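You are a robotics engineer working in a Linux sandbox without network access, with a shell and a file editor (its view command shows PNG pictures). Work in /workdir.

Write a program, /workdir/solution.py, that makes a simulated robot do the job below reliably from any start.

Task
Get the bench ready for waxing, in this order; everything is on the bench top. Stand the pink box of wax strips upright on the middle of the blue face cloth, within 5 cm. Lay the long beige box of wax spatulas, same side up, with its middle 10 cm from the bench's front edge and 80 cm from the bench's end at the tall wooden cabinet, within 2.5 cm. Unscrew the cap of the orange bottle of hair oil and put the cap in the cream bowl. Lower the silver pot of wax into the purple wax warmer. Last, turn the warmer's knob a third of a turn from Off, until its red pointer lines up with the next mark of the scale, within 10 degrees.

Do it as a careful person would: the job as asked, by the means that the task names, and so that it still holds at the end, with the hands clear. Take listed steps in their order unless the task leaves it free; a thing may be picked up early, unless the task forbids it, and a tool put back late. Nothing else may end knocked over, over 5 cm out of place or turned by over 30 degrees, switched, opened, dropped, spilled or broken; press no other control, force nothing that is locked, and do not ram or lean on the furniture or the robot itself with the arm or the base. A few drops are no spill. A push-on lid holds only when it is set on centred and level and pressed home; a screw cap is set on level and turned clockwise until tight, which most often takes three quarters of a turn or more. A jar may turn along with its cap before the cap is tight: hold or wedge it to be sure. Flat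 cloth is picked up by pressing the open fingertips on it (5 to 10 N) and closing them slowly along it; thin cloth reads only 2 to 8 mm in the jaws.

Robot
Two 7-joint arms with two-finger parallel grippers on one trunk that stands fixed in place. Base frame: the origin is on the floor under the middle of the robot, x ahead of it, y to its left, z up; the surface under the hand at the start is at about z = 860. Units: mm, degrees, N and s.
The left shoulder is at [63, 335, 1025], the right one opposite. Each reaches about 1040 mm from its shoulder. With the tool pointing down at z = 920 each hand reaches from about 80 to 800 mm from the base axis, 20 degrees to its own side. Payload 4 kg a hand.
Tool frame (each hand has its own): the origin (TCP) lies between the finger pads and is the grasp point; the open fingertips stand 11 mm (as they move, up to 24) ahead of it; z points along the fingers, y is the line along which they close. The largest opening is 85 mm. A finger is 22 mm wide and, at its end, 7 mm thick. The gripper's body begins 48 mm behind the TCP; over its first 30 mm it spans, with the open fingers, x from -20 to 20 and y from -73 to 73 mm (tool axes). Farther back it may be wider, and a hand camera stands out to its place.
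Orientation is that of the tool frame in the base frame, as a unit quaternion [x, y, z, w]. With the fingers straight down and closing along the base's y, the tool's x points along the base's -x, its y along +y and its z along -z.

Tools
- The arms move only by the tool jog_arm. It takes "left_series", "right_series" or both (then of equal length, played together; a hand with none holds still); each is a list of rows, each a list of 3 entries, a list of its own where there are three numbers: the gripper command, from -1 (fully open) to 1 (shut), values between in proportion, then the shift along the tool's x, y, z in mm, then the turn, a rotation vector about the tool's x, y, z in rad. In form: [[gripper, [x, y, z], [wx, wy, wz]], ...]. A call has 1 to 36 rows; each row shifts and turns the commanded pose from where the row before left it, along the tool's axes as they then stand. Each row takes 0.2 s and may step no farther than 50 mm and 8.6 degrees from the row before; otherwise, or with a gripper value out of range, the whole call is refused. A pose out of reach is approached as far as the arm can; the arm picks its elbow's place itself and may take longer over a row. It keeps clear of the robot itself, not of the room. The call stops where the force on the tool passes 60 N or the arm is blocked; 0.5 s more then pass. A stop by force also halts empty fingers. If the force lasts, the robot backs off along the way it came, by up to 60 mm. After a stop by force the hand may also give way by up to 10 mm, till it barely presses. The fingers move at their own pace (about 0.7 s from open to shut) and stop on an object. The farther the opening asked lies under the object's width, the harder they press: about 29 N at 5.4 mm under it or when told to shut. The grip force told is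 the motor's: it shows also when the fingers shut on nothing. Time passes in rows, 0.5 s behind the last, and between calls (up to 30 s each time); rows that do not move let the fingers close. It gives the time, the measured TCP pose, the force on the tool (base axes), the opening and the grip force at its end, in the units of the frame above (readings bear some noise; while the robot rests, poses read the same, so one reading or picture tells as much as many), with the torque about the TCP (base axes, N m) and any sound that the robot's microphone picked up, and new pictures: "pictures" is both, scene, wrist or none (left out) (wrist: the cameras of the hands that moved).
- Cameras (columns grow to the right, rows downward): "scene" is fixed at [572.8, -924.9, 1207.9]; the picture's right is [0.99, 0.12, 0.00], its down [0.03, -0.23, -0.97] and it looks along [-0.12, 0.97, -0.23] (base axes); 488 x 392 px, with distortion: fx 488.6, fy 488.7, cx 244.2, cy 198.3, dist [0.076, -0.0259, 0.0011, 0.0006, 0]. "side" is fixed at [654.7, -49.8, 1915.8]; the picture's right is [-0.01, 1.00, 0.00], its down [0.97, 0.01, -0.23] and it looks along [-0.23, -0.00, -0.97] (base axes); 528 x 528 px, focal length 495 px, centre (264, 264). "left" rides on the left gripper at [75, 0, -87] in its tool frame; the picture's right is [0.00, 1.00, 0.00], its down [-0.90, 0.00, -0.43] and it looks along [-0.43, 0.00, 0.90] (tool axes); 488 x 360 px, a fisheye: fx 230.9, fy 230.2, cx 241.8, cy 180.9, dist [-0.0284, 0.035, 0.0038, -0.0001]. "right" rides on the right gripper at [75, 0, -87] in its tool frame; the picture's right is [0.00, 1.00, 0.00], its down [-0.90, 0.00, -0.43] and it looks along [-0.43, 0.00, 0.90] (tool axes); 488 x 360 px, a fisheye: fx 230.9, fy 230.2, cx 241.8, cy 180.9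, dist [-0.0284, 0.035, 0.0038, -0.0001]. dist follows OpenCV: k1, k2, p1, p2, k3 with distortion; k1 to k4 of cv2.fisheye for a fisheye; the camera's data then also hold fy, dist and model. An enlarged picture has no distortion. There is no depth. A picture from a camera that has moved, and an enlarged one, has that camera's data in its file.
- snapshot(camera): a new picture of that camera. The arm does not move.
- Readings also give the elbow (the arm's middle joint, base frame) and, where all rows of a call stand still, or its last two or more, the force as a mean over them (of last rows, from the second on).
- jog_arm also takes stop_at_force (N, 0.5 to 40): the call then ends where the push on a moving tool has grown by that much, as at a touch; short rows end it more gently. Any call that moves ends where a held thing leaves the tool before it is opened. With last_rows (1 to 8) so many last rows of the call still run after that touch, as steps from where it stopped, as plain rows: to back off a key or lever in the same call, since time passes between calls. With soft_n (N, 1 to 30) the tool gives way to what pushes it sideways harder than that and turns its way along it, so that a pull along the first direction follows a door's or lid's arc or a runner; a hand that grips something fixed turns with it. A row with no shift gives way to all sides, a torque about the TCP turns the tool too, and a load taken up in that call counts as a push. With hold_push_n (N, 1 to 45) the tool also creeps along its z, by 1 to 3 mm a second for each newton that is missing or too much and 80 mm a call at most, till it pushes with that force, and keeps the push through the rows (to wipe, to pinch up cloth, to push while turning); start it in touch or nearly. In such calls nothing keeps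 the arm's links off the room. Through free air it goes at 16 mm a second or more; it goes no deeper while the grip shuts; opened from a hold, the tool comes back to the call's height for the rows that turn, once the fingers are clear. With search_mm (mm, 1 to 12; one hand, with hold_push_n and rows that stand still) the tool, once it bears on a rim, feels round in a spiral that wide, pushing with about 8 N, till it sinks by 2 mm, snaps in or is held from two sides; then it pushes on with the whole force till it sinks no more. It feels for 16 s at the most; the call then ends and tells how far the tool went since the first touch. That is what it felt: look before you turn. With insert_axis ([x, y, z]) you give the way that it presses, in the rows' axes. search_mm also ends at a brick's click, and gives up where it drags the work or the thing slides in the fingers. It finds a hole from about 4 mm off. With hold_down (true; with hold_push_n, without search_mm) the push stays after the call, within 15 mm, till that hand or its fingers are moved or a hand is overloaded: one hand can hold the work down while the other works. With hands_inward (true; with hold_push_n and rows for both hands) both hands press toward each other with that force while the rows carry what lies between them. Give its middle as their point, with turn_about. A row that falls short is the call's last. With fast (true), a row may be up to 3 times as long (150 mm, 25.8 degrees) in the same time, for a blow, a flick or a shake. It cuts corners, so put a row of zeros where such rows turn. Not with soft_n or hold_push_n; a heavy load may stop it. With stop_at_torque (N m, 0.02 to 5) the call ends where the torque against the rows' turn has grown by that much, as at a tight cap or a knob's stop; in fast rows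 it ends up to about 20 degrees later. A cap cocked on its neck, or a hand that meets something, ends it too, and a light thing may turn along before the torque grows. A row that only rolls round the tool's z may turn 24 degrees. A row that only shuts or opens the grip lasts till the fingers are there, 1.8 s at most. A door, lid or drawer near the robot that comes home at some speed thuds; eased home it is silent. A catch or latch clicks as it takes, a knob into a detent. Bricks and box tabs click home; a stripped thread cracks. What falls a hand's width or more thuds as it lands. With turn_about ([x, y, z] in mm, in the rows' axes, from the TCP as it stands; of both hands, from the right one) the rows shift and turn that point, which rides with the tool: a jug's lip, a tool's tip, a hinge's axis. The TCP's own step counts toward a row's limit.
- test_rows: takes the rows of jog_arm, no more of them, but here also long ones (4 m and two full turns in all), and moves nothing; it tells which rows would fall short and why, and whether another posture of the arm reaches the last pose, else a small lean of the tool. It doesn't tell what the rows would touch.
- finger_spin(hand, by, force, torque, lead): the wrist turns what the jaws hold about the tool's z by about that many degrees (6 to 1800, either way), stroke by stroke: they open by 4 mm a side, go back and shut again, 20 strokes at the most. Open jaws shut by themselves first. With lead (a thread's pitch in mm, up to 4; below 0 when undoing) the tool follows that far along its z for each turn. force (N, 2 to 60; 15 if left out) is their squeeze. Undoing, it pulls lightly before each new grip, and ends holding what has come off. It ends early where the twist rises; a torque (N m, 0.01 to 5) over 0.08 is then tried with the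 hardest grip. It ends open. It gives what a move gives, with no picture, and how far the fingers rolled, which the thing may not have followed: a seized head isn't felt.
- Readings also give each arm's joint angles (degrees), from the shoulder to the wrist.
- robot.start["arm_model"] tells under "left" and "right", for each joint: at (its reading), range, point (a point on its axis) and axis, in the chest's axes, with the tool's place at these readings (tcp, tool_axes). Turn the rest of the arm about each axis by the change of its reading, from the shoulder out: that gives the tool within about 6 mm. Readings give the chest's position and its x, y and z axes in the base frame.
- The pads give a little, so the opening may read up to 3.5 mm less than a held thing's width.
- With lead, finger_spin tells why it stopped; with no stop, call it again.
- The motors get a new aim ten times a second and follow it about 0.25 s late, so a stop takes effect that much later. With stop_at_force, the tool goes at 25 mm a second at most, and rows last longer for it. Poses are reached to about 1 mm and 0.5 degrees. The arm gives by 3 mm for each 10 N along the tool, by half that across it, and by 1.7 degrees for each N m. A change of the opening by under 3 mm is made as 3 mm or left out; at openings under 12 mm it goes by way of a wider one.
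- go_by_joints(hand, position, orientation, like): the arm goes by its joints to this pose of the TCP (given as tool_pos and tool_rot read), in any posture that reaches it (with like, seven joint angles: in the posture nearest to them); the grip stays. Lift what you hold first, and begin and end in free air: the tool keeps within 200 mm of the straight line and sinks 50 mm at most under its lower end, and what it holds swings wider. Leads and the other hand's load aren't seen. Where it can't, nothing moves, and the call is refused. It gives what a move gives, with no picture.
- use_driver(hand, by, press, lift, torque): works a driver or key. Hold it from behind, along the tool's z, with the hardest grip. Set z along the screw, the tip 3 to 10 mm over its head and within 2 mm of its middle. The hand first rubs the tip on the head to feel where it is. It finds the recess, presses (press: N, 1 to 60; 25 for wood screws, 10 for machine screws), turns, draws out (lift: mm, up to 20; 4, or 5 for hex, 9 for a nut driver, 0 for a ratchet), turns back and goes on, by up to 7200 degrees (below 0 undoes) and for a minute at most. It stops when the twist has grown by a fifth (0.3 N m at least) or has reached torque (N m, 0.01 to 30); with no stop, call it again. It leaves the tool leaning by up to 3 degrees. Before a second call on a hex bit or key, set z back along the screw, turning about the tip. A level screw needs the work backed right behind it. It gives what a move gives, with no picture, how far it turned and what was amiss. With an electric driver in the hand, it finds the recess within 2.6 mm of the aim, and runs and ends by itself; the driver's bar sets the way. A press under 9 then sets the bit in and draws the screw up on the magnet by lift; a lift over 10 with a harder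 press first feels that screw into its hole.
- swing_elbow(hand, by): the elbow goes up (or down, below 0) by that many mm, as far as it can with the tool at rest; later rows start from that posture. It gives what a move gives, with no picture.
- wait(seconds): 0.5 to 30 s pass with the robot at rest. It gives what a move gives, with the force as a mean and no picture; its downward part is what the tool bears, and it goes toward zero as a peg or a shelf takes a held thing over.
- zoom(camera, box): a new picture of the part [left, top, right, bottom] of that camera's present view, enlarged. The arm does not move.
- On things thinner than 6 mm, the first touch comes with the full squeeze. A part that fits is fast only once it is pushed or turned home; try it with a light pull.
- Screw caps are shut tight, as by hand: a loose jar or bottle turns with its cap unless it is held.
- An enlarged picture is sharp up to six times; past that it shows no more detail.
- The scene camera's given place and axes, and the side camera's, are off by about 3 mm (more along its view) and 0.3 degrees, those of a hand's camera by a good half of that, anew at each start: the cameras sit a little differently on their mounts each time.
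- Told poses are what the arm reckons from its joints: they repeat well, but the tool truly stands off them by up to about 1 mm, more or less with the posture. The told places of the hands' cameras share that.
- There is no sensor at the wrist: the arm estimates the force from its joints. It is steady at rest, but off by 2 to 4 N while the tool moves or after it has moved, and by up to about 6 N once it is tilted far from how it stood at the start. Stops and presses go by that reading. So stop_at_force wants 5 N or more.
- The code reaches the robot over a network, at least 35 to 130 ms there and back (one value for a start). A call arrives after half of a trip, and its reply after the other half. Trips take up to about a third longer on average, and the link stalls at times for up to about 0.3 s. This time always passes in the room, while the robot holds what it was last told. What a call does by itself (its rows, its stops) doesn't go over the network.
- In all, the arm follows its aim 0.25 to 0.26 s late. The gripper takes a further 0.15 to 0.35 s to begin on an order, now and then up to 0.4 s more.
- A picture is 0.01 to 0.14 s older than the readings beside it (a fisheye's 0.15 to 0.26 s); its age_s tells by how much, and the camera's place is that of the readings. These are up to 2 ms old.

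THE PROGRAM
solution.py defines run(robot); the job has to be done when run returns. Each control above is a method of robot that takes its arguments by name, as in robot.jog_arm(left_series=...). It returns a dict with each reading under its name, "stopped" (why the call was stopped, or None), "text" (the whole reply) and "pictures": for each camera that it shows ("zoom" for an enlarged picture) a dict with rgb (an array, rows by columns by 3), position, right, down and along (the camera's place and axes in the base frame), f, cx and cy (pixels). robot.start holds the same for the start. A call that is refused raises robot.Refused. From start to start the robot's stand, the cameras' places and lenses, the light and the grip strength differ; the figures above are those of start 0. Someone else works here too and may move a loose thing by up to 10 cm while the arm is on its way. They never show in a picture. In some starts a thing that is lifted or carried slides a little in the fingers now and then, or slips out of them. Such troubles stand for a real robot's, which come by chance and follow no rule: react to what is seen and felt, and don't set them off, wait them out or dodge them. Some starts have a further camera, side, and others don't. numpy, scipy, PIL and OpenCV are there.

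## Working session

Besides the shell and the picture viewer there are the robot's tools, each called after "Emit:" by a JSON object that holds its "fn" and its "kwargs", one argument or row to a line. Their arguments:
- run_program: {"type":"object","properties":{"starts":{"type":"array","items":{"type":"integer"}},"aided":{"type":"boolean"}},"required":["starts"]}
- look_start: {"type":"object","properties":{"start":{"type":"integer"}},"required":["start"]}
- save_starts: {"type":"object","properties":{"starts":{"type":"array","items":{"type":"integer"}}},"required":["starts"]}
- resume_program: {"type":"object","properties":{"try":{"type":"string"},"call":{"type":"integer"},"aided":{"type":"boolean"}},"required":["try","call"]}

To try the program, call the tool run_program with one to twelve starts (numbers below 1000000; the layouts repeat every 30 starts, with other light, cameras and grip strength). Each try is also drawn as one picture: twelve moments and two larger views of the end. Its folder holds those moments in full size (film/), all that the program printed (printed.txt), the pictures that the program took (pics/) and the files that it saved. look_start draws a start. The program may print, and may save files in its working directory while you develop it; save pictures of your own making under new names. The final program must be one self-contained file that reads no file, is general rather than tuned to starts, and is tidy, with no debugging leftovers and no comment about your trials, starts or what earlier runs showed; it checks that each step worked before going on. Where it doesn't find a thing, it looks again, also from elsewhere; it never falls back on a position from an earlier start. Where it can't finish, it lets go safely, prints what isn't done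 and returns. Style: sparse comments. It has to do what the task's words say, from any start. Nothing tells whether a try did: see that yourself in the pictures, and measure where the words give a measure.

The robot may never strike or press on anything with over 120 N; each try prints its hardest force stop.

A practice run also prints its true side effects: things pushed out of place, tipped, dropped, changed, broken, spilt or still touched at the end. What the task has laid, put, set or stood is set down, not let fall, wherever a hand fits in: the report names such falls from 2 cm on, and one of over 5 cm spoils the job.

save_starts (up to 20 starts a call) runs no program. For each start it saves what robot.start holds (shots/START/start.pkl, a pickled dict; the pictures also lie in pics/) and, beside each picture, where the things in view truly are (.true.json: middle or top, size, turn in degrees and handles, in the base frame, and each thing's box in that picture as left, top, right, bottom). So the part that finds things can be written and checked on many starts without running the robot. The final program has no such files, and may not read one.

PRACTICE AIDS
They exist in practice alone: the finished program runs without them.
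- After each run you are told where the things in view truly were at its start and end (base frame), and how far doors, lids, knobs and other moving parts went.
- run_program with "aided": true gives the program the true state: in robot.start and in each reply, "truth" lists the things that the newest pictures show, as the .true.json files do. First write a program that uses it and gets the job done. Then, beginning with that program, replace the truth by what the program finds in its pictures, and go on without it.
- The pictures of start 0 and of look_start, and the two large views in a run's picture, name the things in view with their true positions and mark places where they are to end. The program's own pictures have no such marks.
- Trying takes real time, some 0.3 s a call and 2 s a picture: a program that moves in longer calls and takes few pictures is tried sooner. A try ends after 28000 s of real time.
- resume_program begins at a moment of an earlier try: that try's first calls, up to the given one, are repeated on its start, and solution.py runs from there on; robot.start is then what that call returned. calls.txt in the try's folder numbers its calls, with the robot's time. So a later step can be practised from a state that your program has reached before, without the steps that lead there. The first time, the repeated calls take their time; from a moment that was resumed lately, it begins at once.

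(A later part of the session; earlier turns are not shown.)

```bash
cd /workdir && n=$(grep -n "lower_pot" runs/011_start21/log.txt | head -1 | cut -d: -f1); sed -n "$n,\$p" runs/011_start21/log.txt | grep -v "look v" | cut -c1-190 | head -110
```

```text
232 see_from<attempt<lower_pot r [ 820.8   52.6 1128.8] F [ 0.4 -1.4  0. ] w 84.8 0.1 J [ 24  49 -24  39  41  50 -32]
234 see_from<attempt<lower_pot r [ 818.8   53.1 1067.5] F [-0.2  0.2  2.6] w 84.8 0.1 J [ 24  48 -19  51  44  38 -40]
234     find wax warmer [849.4  59.3 962.    3.4   0.    0. ] score 0.81 ERR [-0.6 -0.7] z 911.0 yaw -90.0 tilt 0
234     judge wax pot [844.6  58.6 989.2   0.    7.2  -1.8] score 0.00 ERR [245.6 -41.4] z 889.0 yaw -90.0 tilt 0
235 rise<see_from<take_pot r [ 818.8   53.1 1129.1] F [ 1.  -1.2 -0.4] w 84.8 0.1 J [ 23  48 -24  40  42  49 -32]
238 see_from<take_pot<attempt r [ 570.1   99.4 1130.4] F [ 1.6 -0.2 -0.9] w 84.8 0.1 J [ 39  29 -21  68  44  61 -60]
239 see_from<take_pot<attempt r [ 569.3   99.9 1047.4] F [ 1.1 -0.2  2.8] w 84.8 0.1 J [ 41  31 -18  79  49  50 -69]
239     find wax pot [600.4  99.5 918.    0.    0.    0. ] score 0.88 ERR [ 1.4 -0.5] z 889.0 yaw -90.0 tilt 0
239     handle 180.0 
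242 take_pot<attempt<lower_pot r [598.3  52.7 964.7] F [1.7 0.3 3.1] w 25.9 0.1 J [  48   33    0  100   83   29 -109]
242     judge wax pot [600.6  99.6 918.    0.    0.    0. ] score 0.86 ERR [ 1.6 -0.4] z 889.0 yaw -90.0 tilt 0
243 take_pot<attempt<lower_pot r [598.7  52.6 952.1] F [-0.2 -0.3  1.1] w 25.9 0.0 J [  48   34    0  101   86   28 -113]
245 take_pot<attempt<lower_pot r [599.   51.9 927.6] F [ 0.6 -1.7  3.1] w 25.9 0.1 J [  49   37    2  102   94   28 -122]
245     judge wax pot [600.9  99.5 918.    0.    0.    0. ] score 0.83 ERR [ 1.9 -0.5] z 889.0 yaw -90.0 tilt 0
247 grip<take_pot<attempt r [598.9  51.8 928. ] F [ 1.2 -1.1  3.2] w 6.1 43.6 J [  49   36    2  102   94   28 -121]
248    TRUTH wax pot [581.0, 99.0, 889.0] -> [583.0, 99.0, 902.0] -91.0 2
248 attempt<lower_pot r [599.2  52.5 942.7] F [ 0.2 -1.6 -1.9] w 5.6 43.4 J [  49   35    1  101   89   28 -116]
248     judge wax pot [600.6  97.5 931.1   0.   -1.4  -0.5] score 0.86 ERR [ 0.6 -0.2] z 902.0 yaw -91.0 tilt 2
250    TRUTH wax pot [583.0, 98.0, 902.0] -> [583.0, 99.0, 1012.0] -91.0 2
250 attempt<lower_pot r [ 598.8   51.9 1053.2] F [ 0.2 -0.2 -2.2] w 5.6 43.5 J [ 43  26  -8  93  65  36 -85]
254    TRUTH wax pot [583.0, 99.0, 1012.0] -> [832.0, 60.0, 1013.0] -86.0 2
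254 carry<attempt<lower_pot r [ 852.4   14.9 1053. ] F [-0.3 -0.1 -2. ] w 5.6 43.5 J [ 18  52 -25  47  44  40 -33]
254     judge wax pot [ 848.4   59.8 1042.8    0.    -2.     0.4] score 0.86 ERR [-0.6 -1.4] z 1013.0 yaw -86.0 tilt 2
256    TRUTH wax pot [832.0, 60.0, 1013.0] -> [837.0, 63.0, 997.0] -93.0 2
256 carry<attempt<lower_pot r [ 853.4   14.5 1038.7] F [-0.9 -1.6 -3.5] w 2.9 40.5 J [ 18  54 -26  44  43  42 -31]
257    TRUTH wax pot [837.0, 63.0, 997.0] -> [836.0, 63.0, 981.0] -92.0 2
257 carry<attempt<lower_pot r [ 852.5   13.9 1023.4] F [ 0.1 -1.  -2.4] w 2.9 39.7 J [ 17  54 -25  47  43  39 -33] stopped in row 6 (right hand): the force on the tool changed by as much as 
257     judge wax pot [ 856.1   65.  1009.     0.     2.5   -2. ] score 0.85 ERR [3.1 2.6] z 981.0 yaw -92.0 tilt 2
257 PRINT Trying again: the pot did not seat
260    TRUTH wax pot [836.0, 63.0, 981.0] -> [837.0, 63.0, 1090.0] -93.0 3
260 rise<let_go<lower_pot r [ 853.8   14.1 1131.9] F [ 2.4  0.8 -2.1] w 2.9 40.5 J [ 20  54 -29  26  38  57 -21]
263    TRUTH wax pot [837.0, 63.0, 1090.0] -> [590.0, 102.0, 1086.0] -98.0 6
263 let_go<lower_pot r [ 599.9   52.5 1129.3] F [ 0.8 -1.2 -4. ] w 2.9 39.8 J [ 38  23 -16  84  55  45 -70]
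265    TRUTH wax pot [590.0, 102.0, 1086.0] -> [589.0, 101.0, 916.0] -98.0 6
265 let_go<lower_pot r [599.2  51.3 959.3] F [ 1.1 -1.2 -0.9] w 2.9 40.0 J [  46   34   -3  101   87   30 -111]
268    TRUTH wax pot [589.0, 101.0, 916.0] -> [588.0, 102.0, 891.0] -97.0 5
268 let_go<lower_pot r [598.6  51.6 934.3] F [ 0.6 -2.2 -0.4] w 2.9 39.6 J [  47   36   -2  102   94   30 -120] stopped in row 8 (right hand): the force on the tool changed by as much as was
269 grip<let_go<lower_pot r [598.4  52.  933.2] F [ 1.6 -1.3 -0.3] w 16.8 0.1 J [  47   36   -2  102   94   30 -120]
271 let_go<lower_pot r [553.2  44.4 971.5] F [ 1.4 -2.  -2.1] w 16.8 0.1 J [  49   29   -4  107   87   33 -115]
273 rise<let_go<lower_pot r [ 552.7   44.6 1129.8] F [ 0.8 -1.9 -0.7] w 85.1 0.0 J [ 43  18 -13  91  56  45 -75]
275 see_from<attempt<lower_pot r [ 816.    49.3 1130.3] F [-1.  -2.7 -0.6] w 85.1 0.1 J [ 24  47 -21  41  39  48 -32]
276 see_from<attempt<lower_pot r [ 815.2   50.5 1066.9] F [-0.5 -1.7  0.3] w 85.1 0.0 J [ 24  48 -19  53  44  38 -40]
276     find wax warmer [850.9  59.4 962.    3.4   0.    0. ] score 0.82 ERR [ 0.9 -0.6] z 911.0 yaw -90.0 tilt 0
276     judge wax pot [844.3  58.  989.    0.    7.3  -1.9] score 0.00 ERR [237.5 -41.7] z 889.0 yaw -98.0 tilt 0
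278 rise<see_from<take_pot r [ 814.9   50.9 1130.2] F [-0.3 -1.7  0. ] w 85.1 0.1 J [ 24  47 -22  42  41  48 -32]
280 see_from<take_pot<attempt r [ 571.6   99.3 1129.7] F [ 1.4 -1.   0.3] w 85.1 0.0 J [ 41  29 -18  68  43  60 -59]
282 see_from<take_pot<attempt r [ 570.8  100.  1046.9] F [ 1.  -1.4  1.5] w 85.1 0.1 J [ 42  31 -15  79  47  50 -68]
282     find wax pot [608.   99.3 918.    0.    0.    0. ] score 0.88 ERR [ 1.2 -0.3] z 889.0 yaw -98.0 tilt 0
282     handle 171.0 
284 take_pot<attempt<lower_pot r [606.   52.5 964.8] F [-1.1 -0.8  0.9] w 25.9 0.1 J [  49   33    3  100   82   26 -108]
284     judge wax pot [608.5  99.8 918.    0.    0.    0. ] score 0.84 ERR [1.6 0.1] z 889.0 yaw -98.0 tilt 0
286 take_pot<attempt<lower_pot r [606.3  52.7 952.1] F [-0.2 -0.9  0.8] w 25.9 0.0 J [  50   35    4  100   84   26 -111]
288 take_pot<attempt<lower_pot r [607.   53.4 926.5] F [-0.4 -2.2  1.5] w 25.9 0.0 J [  51   37    6  101   92   25 -120]
288     judge wax pot [608.7  99.3 918.    0.    0.    0. ] score 0.84 ERR [ 1.9 -0.3] z 889.0 yaw -98.0 tilt 0
289 grip<take_pot<attempt r [607.   53.1 927.2] F [ 0.1 -2.2  1.3] w 2.9 40.7 J [  51   37    6  101   92   25 -120]
291    TRUTH wax pot [590.0, 103.0, 889.0] -> [590.0, 101.0, 903.0] -98.0 1
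291 attempt<lower_pot r [607.3  52.4 942. ] F [ 2.1 -1.9 -2.9] w 2.9 40.0 J [  50   36    5  100   87   25 -114]
291     judge wax pot [608.9  99.3 931.1   0.    0.5  -0.6] score 0.86 ERR [ 3.1 -0.3] z 903.0 yaw -98.0 tilt 1
291 PRINT Trying again: the pot slid in the fingers
293    TRUTH wax pot [589.0, 102.0, 903.0] -> [590.0, 102.0, 889.0] -98.0 0
293 let_go<lower_pot r [607.4  53.  927.5] F [ 0.7 -1.8 -0.9] w 2.9 40.4 J [  51   37    6  101   92   24 -121] stopped in row 6 (right hand): the force on the tool changed by as much as was
294 grip<let_go<lower_pot r [607.4  53.1 927.6] F [ 0.3 -1.   1.1] w 16.8 0.1 J [  51   37    5  101   91   25 -119]
296 let_go<lower_pot r [561.2  45.  966.4] F [ 0.1 -0.4 -0.1] w 16.8 0.0 J [  53   30    3  106   85   29 -114]
297 rise<let_go<lower_pot r [ 561.7   44.2 1130. ] F [-0.2 -2.4 -0.7] w 85.1 0.0 J [ 45  18  -8  90  52  44 -71]
300 see_from<attempt<lower_pot r [ 817.3   49.8 1129.5] F [-0.5 -1.8  0.1] w 85.1 0.0 J [ 25  47 -18  42  36  47 -31]
301 see_from<attempt<lower_pot r [ 817.5   50.2 1067.4] F [ 0.2 -1.1  2.6] w 85.1 0.2 J [ 25  48 -16  52  40  37 -38]
301     find wax warmer [851.   59.6 962.    3.4   0.    0. ] score 0.81 ERR [ 1.  -0.4] z 911.0 yaw -90.0 tilt 0
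301     judge wax pot [844.4  58.5 989.3   0.    6.5  -1.9] score 0.00 ERR [237.6 -41.5] z 889.0 yaw -97.0 tilt 0
303 rise<see_from<take_pot r [ 817.4   50.5 1130.1] F [ 1.9 -1.9 -0.9] w 85.1 0.1 J [ 25  47 -19  41  36  47 -30]
305 see_from<take_pot<attempt r [ 579.2   99.8 1129.3] F [0.5 0.1 0.5] w 85.1 0.0 J [ 43  29 -14  67  40  59 -57]
307 see_from<take_pot<attempt r [ 579.    99.4 1048.1] F [ 0.6 -1.1  1.4] w 85.1 0.1 J [ 44  31 -11  78  44  48 -66]
307     find wax pot [608.8  99.  918.    0.    0.    0. ] score 0.89 ERR [ 2. -1.] z 889.0 yaw -97.0 tilt 0
307     handle 171.0 
309 take_pot<attempt<lower_pot r [606.   52.3 965.2] F [ 0.  -0.4  0. ] w 26.4 0.0 J [  53   33    9   99   77   23 -105]
309     judge wax pot [607.7  98.9 918.    0.    0.    0. ] score 0.83 ERR [ 0.8 -1. ] z 889.0 yaw -97.0 tilt 0
310 take_pot<attempt<lower_pot r [606.1  52.  952.1] F [ 1.5 -1.2  3.1] w 26.4 0.1 J [  55   35   12  101   83   22 -112]
312 take_pot<attempt<lower_pot r [605.8  51.4 926. ] F [-0.5 -2.4  0.9] w 26.4 0.1 J [  56   37   14  102   90   21 -121]
312     judge wax pot [608.5  99.3 918.    0.    0.    0. ] score 0.84 ERR [ 1.7 -0.6] z 889.0 yaw -97.0 tilt 0
314 grip<take_pot<attempt r [606.   51.5 927.7] F [-0.3 -1.7  4.7] w 2.9 40.8 J [  56   37   14  102   90   21 -121]
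315    TRUTH wax pot [589.0, 101.0, 889.0] -> [589.0, 100.0, 902.0] -98.0 1
315 attempt<lower_pot r [605.4  51.2 941.9] F [ 1.3 -1.2 -3.7] w 2.9 40.7 J [  56   36   12  101   85   22 -114]
315     judge wax pot [606.2  96.3 931.5   0.   -2.    0.2] score 0.86 ERR [ 0.4 -1.3] z 902.0 yaw -98.0 tilt 1
315 PRINT Trying again: the pot slid in the fingers
317    TRUTH wax pot [589.0, 100.0, 902.0] -> [589.0, 101.0, 890.0] -97.0 1
317 let_go<lower_pot r [605.5  51.3 929. ] F [ 0.  -1.7 -2.5] w 2.9 40.5 J [  56   37   13  102   90   21 -120] stopped in row 6 (right hand): the force on the tool changed by as much as was
318 grip<let_go<lower_pot r [605.5  51.4 929.2] F [ 0.1 -2.9  0.4] w 16.8 0.0 J [  56   37   13  102   90   21 -120]
320 let_go<lower_pot r [559.6  43.6 967.8] F [ 1.1 -1.  -0.6] w 16.8 0.1 J [  59   30   11  107   83   26 -114]
322 rise<let_go<lower_pot r [ 560.8   44.8 1129.9] F [ 1.7 -1.9 -1.8] w 85.1 0.0 J [ 50  18  -2  90  50  43 -71]
325 see_from<attempt<lower_pot r [ 816.1   51.1 1130.2] F [ 2.6 -1.8  0.7] w 85.1 0.1 J [ 27  47 -13  41  32  47 -29]
327 see_from<attempt<lower_pot r [ 818.9   49.7 1067.3] F [ 0.8 -0.7  0.5] w 85.1 0.1 J [ 27  47 -10  52  33  36 -34]
327     find wax warmer [850.8  60.1 962.    3.4   0.    0. ] score 0.81 ERR [0.8 0.1] z 911.0 yaw -90.0 tilt 0
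327     judge wax pot [844.2  58.2 988.2   0.    7.6  -3.7] score 0.00 ERR [238.3 -40.8] z 889.0 yaw -97.0 tilt 0
329 rise<see_from<take_pot r [ 818.1   50.  1130.6] F [ 0.3 -1.2  0.2] w 85.1 0.0 J [ 26  47 -13  42  30  46 -28]
331 see_from<take_pot<attempt r [ 578.9   99.7 1129.7] F [ 3.4 -1.8 -0.9] w 85.1 0.1 J [ 46  28  -8  68  36  57 -55]
333 see_from<take_pot<attempt r [ 578.2   99.2 1046.8] F [-0.3 -1.7  0.9] w 85.1 0.0 J [ 48  31  -5  78  40  46 -64]
333     find wax pot [607.3  97.4 918.    0.    0.    0. ] score 0.89 ERR [ 1.4 -1.5] z 889.0 yaw -97.0 tilt 0
333     handle 171.0 
335 take_pot<attempt<lower_pot r [605.2  49.7 964.8] F [ 0.8 -0.1  0.5] w 26.4 0.2 J [  60   34   20  100   72   19 -102]
335     judge wax pot [607.9  98.3 918.    0.    0.    0. ] score 0.84 ERR [ 2.  -0.6] z 889.0 yaw -97.0 tilt 0
336 take_pot<attempt<lower_pot r [605.7  51.9 952.2] F [ 1.9 -1.2  1.1] w 26.4 0.0 J [  62   36   22  100   74   17 -106]
338 take_pot<attempt<lower_pot r [607.2  51.3 926.4] F [ 0.4 -1.9  1.7] w 26.4 0.1 J [  66   39   30  102   85   11 -120]
338     judge wax pot [608.   98.9 918.    0.    0.    0. ] score 0.81 ERR [ 2.1 -0.1] z 889.0 yaw -97.0 tilt 0
340 grip<take_pot<attempt r [606.6  51.5 927. ] F [ 0.3 -1.5  2.1] w 2.9 40.6 J [  66   39   29  102   85   11 -120]
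341    TRUTH wax pot [589.0, 101.0, 889.0] -> [588.0, 101.0, 902.0] -97.0 1
341 attempt<lower_pot r [606.1  51.7 940.9] F [ 0.7 -1.7 -0.8] w 2.9 39.7 J [  65   37   27  102   80   13 -114]
341     judge wax pot [606.6  98.  931.9   0.   -1.3  -0.5] score 0.87 ERR [ 0.7 -1. ] z 902.0 yaw -97.0 tilt 1
341 PRINT Trying again: the pot slid in the fingers
343    TRUTH wax pot [589.0, 101.0, 902.0] -> [588.0, 100.0, 889.0] -97.0 0
343 let_go<lower_pot r [606.5  51.  927.2] F [-0.9 -1.8  0.3] w 2.9 40.9 J [  67   39   31  103   88   10 -124] stopped in row 6 (right hand): the force on the tool changed by as much as was
344 grip<let_go<lower_pot r [606.6  51.3 927.7] F [ 0.  -1.2  1.5] w 16.8 0.0 J [  67   39   30  102   86   10 -121]
```

```bash
cd /workdir && grep -n -B6 -A3 "PRINT Trying" runs/011_start20/log.txt | cut -c1-230; grep -h -A1 "look v.* r take_cap" runs/011*/log.txt | grep judge | sed 's/.*bottle//'
```

```text
25-43     judge box of wax strips [ 390.1  120.4 1010.    89.7    0.     0. ] score 0.65 ERR [0.1 0.4] z 935.0 yaw -90.0 tilt 0
26-46 move_carton<attempt<stand_strips l [390.5 120.5 986.1] F [-0.5 -1.  -0.8] w 85.2 0.1 J [ 35  15   4 101  -1  64  60]
27-46   look v007 l move_carton<attempt<stand_strips
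28-46     judge box of wax strips [ 390.5  120.1 1010.    89.2    0.     0. ] score 0.69 ERR [0.5 0.1] z 935.0 yaw -90.0 tilt 0
29-48 grip<move_carton<attempt l [390.5 120.5 986.3] F [-0.4 -0.8 -0.4] w 29.4 12.8 J [ 35  15   4 101  -1  64  60]
30-50 move_carton<attempt<stand_strips l [ 390.   120.8 1033.2] F [0.4 0.6 1.9] w 26.4 0.2 J [35 12  4 95 -1 73 60] stopped in row 6 (left hand): the held thing left the tool; the commanded pose is now the measured one
31:50 PRINT Trying again: it slipped out of the fingers
32-52 let_go<stand_strips l [ 389.8  121.3 1093.3] F [0.7 0.2 0.2] w 26.4 0.1 J [34 10  3 86 -1 83 60]
33-54 rise<let_go<stand_strips l [ 390.1  121.2 1129.8] F [-0.2  0.2 -0.6] w 85.2 0.0 J [34 10  3 80 -1 90 59]
34-56 see_from<attempt<stand_strips l [ 410.6  410.5 1195.7] F [ 0.3 -0.2  1.1] w 85.2 0.0 J [  4   7  21  72  -2 102 106]
--
114-172    TRUTH hair oil bottle cap [530.0, -270.0, 1015.0] -> [529.0, -270.0, 1024.0] -30.0 0
115-172 unscrew<attempt<open_bottle r [ 530.4 -270.  1043.5] F [ 0.5  0.2 -1.4] w 28.8 38.1 J [-147  -29 -132   77  -21   83  164] fingers rolled: -420.0 strokes: 3 stopped: it has come off its thread and is still held
116-173    TRUTH hair oil bottle cap [529.0, -270.0, 1024.0] -> [529.0, -270.0, 1036.0] -30.0 0
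117-178    TRUTH hair oil bottle cap [529.0, -270.0, 1036.0] -> [530.0, -270.0, 1018.0] -29.0 0
118-178 INJECTED
119-178 unscrew<attempt<open_bottle r [ 530.7 -269.7 1055.5] F [-1.8 -0.1 -3.2] w 0.0 25.9 J [-147  -28 -132   75  -21   85  163]
120:178 PRINT Trying again: it slipped out of the fingers
121-180 rise<let_go<open_bottle r [ 530.3 -269.9 1129.1] F [-0.5  0.4 -1.1] w 84.0 0.0 J [-149  -28 -130   62  -21   98  162]
122-185 lookout<park<open_bottle r [ 300.1 -299.7 1201.2] F [ 1. -1. -1.] w 84.9 0.1 J [-136   32 -170  107   23   78  -33]
123-193 park<open_bottle r [ 300.  -299.6 1201.3] F [ 0.5 -0.9  0.3] w 84.9 0.0 J [  9 -32  -3 107   4  74 -12]
 [ 530.9 -269.5 1025.9    0.     0.     0. ] score 0.31 ERR [0.9 0.5] z 940.0 yaw -90.0 tilt 0
 [ 531.6 -268.3 1028.9    0.     0.     0. ] score 0.32 ERR [0.6 1.7] z 940.0 yaw -90.0 tilt 0
 [ 530.8 -220.1 1024.8    0.     0.     0. ] score 0.34 ERR [ 0.8 -0.1] z 940.0 yaw -90.0 tilt 0
 [ 531.8 -269.7 1027.1    0.     0.     0. ] score 0.32 ERR [0.8 0.3] z 940.0 yaw -90.0 tilt 0
 [ 531.3 -220.6 1025.3    0.     0.     0. ] score 0.40 ERR [ 1.3 -0.6] z 940.0 yaw -90.0 tilt 0
 [ 529.1 -270.6 1026.6    0.     0.     0. ] score 0.32 ERR [-0.9 -0.6] z 940.0 yaw -90.0 tilt 0
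 [ 530.4 -270.3 1025.7    0.     0.     0. ] score 0.29 ERR [ 0.4 -0.3] z 940.0 yaw -90.0 tilt 0
```

```bash
cd /workdir && for d in runs/00[89]* runs/01[01]*; do echo -n "${d#runs/}: "; awk '/lower_pot|take_pot/ && / w /{for(i=1;i<=NF;i++) if($i=="w" && $(i+1)<15) printf "%s ", $(i+1)} /PRINT Trying/ && seen{printf "[%s] ", $0} /take_pot/{seen=1} /judge wax pot/{last=$0} /grip<take_pot/{n=split(last,a,"yaw "); printf "(yaw %s) ", a[2]+0}' $d/log.txt | sed 's/[0-9]* PRINT Trying again: //g' | cut -c1-260; echo; done
```

```text
008_start5: 6.4 (yaw -90) 6.4 6.4 6.4 6.4 6.4 [the pot did not seat] 6.4 

008_start8: 6.4 (yaw -90) 6.4 6.4 6.4 6.4 6.4 

008_start9: 
009_start10: 
009_start11: 
009_start12: 6.8 (yaw -90) 6.8 6.8 6.8 6.8 6.8 

009_start13: 6.8 (yaw -90) 2.7 0.0 [it slipped out of the fingers] 0.0 7.5 (yaw -109) 7.5 7.5 7.5 6.1 6.1 

009_start14: 6.4 (yaw -90) 6.4 0.0 [it slipped out of the fingers] 0.0 6.4 (yaw -41) 6.4 6.4 6.4 6.4 6.4 

009_start15: 6.5 (yaw -90) 6.5 6.5 6.5 6.5 6.0 [the wax warmer is not where it was] [the wax warmer is not where it was] [the wax warmer is not where it was] [the wax warmer is not where it was] 

009_start16: 6.4 (yaw -90) 6.4 6.4 6.4 6.4 6.4 

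009_start17: 
009_start18: 6.3 (yaw -90) 6.3 6.3 6.3 6.3 6.3 

009_start19: 6.4 (yaw -90) 6.4 6.4 6.4 6.4 6.0 [the wax warmer is not where it was] [the wax warmer is not where it was] 

010_start10: 6.4 (yaw -90) 6.4 6.7 6.7 6.7 6.4 

010_start11: 6.3 (yaw -90) 6.3 6.3 6.3 6.3 6.3 

010_start15: 6.0 (yaw -90) 6.0 6.0 6.0 6.0 6.0 

010_start20: 
010_start21: 
010_start22: 
010_start23: 
010_start24: 
010_start25: 5.9 (yaw -90) 5.9 0.0 [it slipped out of the fingers] 0.0 4.9 (yaw -93) 4.9 4.9 4.9 4.9 4.9 [the knob's pointer does not show] [the knob's pointer does not show] 

011_start20: 5.9 (yaw -90) 5.6 5.6 5.6 5.6 5.6 

011_start21: 6.1 (yaw -90) 5.6 5.6 5.6 2.9 2.9 [the pot did not seat] 2.9 2.9 2.9 2.9 2.9 (yaw -98) 2.9 [the pot slid in the fingers] 2.9 2.9 (yaw -97) 2.9 [the pot slid in the fingers] 2.9 2.9 (yaw -97) 2.9 [the pot slid in the fingers] 2.9 2.9 (yaw -97) 2.9 [the pot slid

011_start22: 
011_start23: 
011_start24: 
011_start26: 6.7 (yaw -90) 6.7 6.7 6.7 6.7 6.4 
```

```bash
cd /workdir && for s in 22 23 24; do echo == $s; n=$(grep -n "INJECTED" runs/011_start$s/log.txt | head -1 | cut -d: -f1); sed -n "$((n-1)),\$p" runs/011_start$s/log.txt | grep "pick_up\|PRINT\|loose_cap \[\|TRUTH" | grep -v "look v" | cut -c1-170 | head -22; done; tail -12 runs/011_start23/log.txt | cut -c1-170
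```

```text
== 22
146    TRUTH hair oil bottle cap [531.0, -271.0, 1056.0] -> [591.0, -271.0, 870.0] -149.0 0
146 PRINT Trying again: it slipped out of the fingers
179     loose_cap [ 590.4 -269.8  872. ] 
180 rise<pick_up_cap<attempt r [ 500.  -398.  1130.3] F [ 1.1 -0.8 -0.6] w 48.4 0.1 J [ -6  18   5  69  -2  93 -93]
184 pick_up_cap<attempt<open_bottle r [ 649.2 -270.3 1129.2] F [0.5 0.3 1.8] w 48.4 0.0 J [  4  47 -12  20  10 113  -8]
185 pick_up_cap<attempt<open_bottle r [ 647.2 -270.1 1105. ] F [ 1.   0.8 -0.6] w 48.4 0.1 J [  5  51  -2  16   1 118  -6]
185 PRINT Trying again: the right arm fell short
197     loose_cap [ 590.9 -270.   872. ] 
199 rise<pick_up_cap<attempt r [ 500.  -398.6 1130. ] F [1.3 1.9 0.3] w 48.4 0.1 J [ -8  18   1  69   0  93 -94]
202 pick_up_cap<attempt<open_bottle r [ 649.9 -270.4 1129.5] F [ 1.3  1.9 -0.3] w 48.4 0.0 J [  4  47 -11  20   8 113 -38]
203 pick_up_cap<attempt<open_bottle r [ 648.4 -269.7 1106.9] F [ 1.4  0.6 -0.2] w 48.4 0.0 J [  5  50  -1  16   1 117 -36]
203 PRINT Trying again: the right arm fell short
215     loose_cap [ 590.9 -270.6  872. ] 
216 rise<pick_up_cap<attempt r [ 500.6 -398.5 1130. ] F [ 0.4  0.7 -0.3] w 48.4 0.1 J [ -8  18   1  69   0  92 -94]
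221 pick_up_cap<attempt<open_bottle r [ 648.9 -271.7 1130.3] F [0.3 0.5 0.3] w 48.4 0.1 J [  2  47 -20  20  16 114  20]
222 pick_up_cap<attempt<open_bottle r [ 648.2 -271.8 1108.2] F [ 1.8  1.1 -0.1] w 48.4 0.1 J [  5  50  -1  17   0 117  23]
222 PRINT Trying again: the right arm fell short
234     loose_cap [ 590.4 -270.7  872. ] 
236 rise<pick_up_cap<attempt r [ 501.7 -400.7 1129.9] F [ 0.   3.  -0.4] w 48.4 0.1 J [ -9  18   1  69   0  93 -94]
239 pick_up_cap<attempt<open_bottle r [ 662.7 -276.1 1128.4] F [ 1.3  1.4 -0.1] w 48.4 0.1 J [  5  51  -2  11   1 118 -10]
240 pick_up_cap<attempt<open_bottle r [ 661.5 -276.8 1125.6] F [1.4 1.7 0.6] w 48.4 0.1 J [  5  50  -2  12   1 117 -10]
240 PRINT Trying again: the right arm fell short
== 23
171    TRUTH hair oil bottle cap [530.0, -220.0, 1055.0] -> [559.0, -242.0, 870.0] -128.0 180
171 PRINT Trying again: it slipped out of the fingers
205     loose_cap [ 560.6 -242.8  872. ] 
207 rise<pick_up_cap<attempt r [ 502.8 -348.8 1130.3] F [-1.3 -1.2 -0.3] w 48.4 0.0 J [  -3   18   -1   70    0   92 -100]
210 pick_up_cap<attempt<open_bottle r [ 624.  -290.3 1130.6] F [-1.8 -0.1  1. ] w 48.4 0.0 J [  0  39 -12  35   8 106 -44]
212 pick_up_cap<attempt<open_bottle r [ 623.9 -292.3 1046.3] F [-1.9  3.1  1.4] w 48.4 0.0 J [ -8  56 -28  23   8 118 -45]
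212 PRINT Trying again: the right arm fell short
213 PRINT Could not draw back: the right arm fell short
215 PRINT Stopped, because the right arm fell short. Not done: unscrew the bottle's cap and put it in the bowl; lower the pot into the warmer; check that the boxes have s
== 24
149    TRUTH hair oil bottle cap [529.0, -270.0, 1055.0] -> [671.0, -419.0, 870.0] -171.0 180
149 PRINT Trying again: it slipped out of the fingers
178     loose_cap [ 669.2 -416.3  872. ] 
179 rise<pick_up_cap<attempt r [ 500.4 -401.1 1130.3] F [ 0.5  0.4 -1.8] w 48.3 0.1 J [ -6  18   5  69  -2  93 -92]
182 pick_up_cap<attempt<open_bottle r [ 657.7 -414.5 1128.9] F [1.2 0.1 0. ] w 48.3 0.1 J [ -8  51   0  10   0 119   2]
182 PRINT Trying again: the right arm fell short
194     loose_cap [ 669.1 -416.3  872. ] 
196 rise<pick_up_cap<attempt r [ 501.5 -399.2 1130.5] F [-0.3  1.4 -1.6] w 48.3 0.1 J [-16  19 -10  68   4  93 -96]
199 pick_up_cap<attempt<open_bottle r [ 657.3 -415.3 1129.7] F [ 0.8  1.  -1.8] w 48.3 0.1 J [ -8  50   0  13   0 117 -40]
199 PRINT Trying again: the right arm fell short
211     loose_cap [ 669.4 -416.6  872. ] 
213 rise<pick_up_cap<attempt r [ 500.5 -399.8 1130.3] F [ 1.   0.1 -0.6] w 48.3 0.0 J [-16  19 -10  68   3  93 -96]
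218 pick_up_cap<attempt<open_bottle r [ 659.1 -414.5 1128.3] F [ 0.4  0.8 -1.1] w 48.3 0.1 J [ -8  51  -2  12   1 117  45]
218 PRINT Trying again: the right arm fell short
230     loose_cap [ 670.3 -416.6  872. ] 
232 rise<pick_up_cap<attempt r [ 500.9 -399.9 1129.9] F [ 0.8  0.2 -0.1] w 48.3 0.1 J [-17  19 -12  69   4  93 -96]
234 pick_up_cap<attempt<open_bottle r [ 657.1 -414.8 1128.7] F [ 0.6  0.5 -0.4] w 48.3 0.0 J [ -8  51  -1  11   0 118 -83]
234 PRINT Trying again: the right arm fell short
247     loose_cap [ 669.6 -416.4  872. ] 
248 rise<pick_up_cap<attempt r [ 500.8 -399.8 1130.6] F [ 0.6  0.9 -0.3] w 48.3 0.0 J [-15  19  -9  68   3  93 -96]
255 pick_up_cap<attempt<open_bottle r [ 659.4 -415.4 1130.2] F [0.3 0.1 0. ] w 48.3 0.0 J [ -8  51  -1  11   1 118  87]
255 PRINT Trying again: the right arm fell short
205     find bowl [ 502.4 -350.9  906.     0.     0.     0. ] score 0.75 ERR [ 2.4 -0.9] z 883.0 yaw -90.0 tilt 0
205     loose_cap [ 560.6 -242.8  872. ] 
207 rise<pick_up_cap<attempt r [ 502.8 -348.8 1130.3] F [-1.3 -1.2 -0.3] w 48.4 0.0 J [  -3   18   -1   70    0   92 -100]
210 pick_up_cap<attempt<open_bottle r [ 624.  -290.3 1130.6] F [-1.8 -0.1  1. ] w 48.4 0.0 J [  0  39 -12  35   8 106 -44]
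212 pick_up_cap<attempt<open_bottle r [ 623.9 -292.3 1046.3] F [-1.9  3.1  1.4] w 48.4 0.0 J [ -8  56 -28  23   8 118 -45]
212 PRINT Trying again: the right arm fell short
212 let_go<open_bottle r [ 623.7 -292.7 1049.4] F [-1.   0.8  2.1] w 48.4 0.0 J [ -7  55 -20  23   1 118 -43]
213 let_go r [ 624.5 -293.2 1053.4] F [-0.8  1.4  1.8] w 48.4 0.1 J [ -7  55 -21  23   2 118 -44]
213 PRINT Could not draw back: the right arm fell short
214 rise<let_go l [ 301.9  302.  1198. ] F [-1.1 -0.7 -0.8] w 85.2 0.1 J [ -5 -32  -6 107  -4  73   0]
215 lookout<park l [ 299.8  300.  1200.5] F [-1.8 -1.1 -0.3] w 85.2 0.1 J [ -6 -33  -7 107  -3  73  -1]
215 PRINT Stopped, because the right arm fell short. Not done: unscrew the bottle's cap and put it in the bowl; lower the pot into the warmer; check that the boxes have s
```

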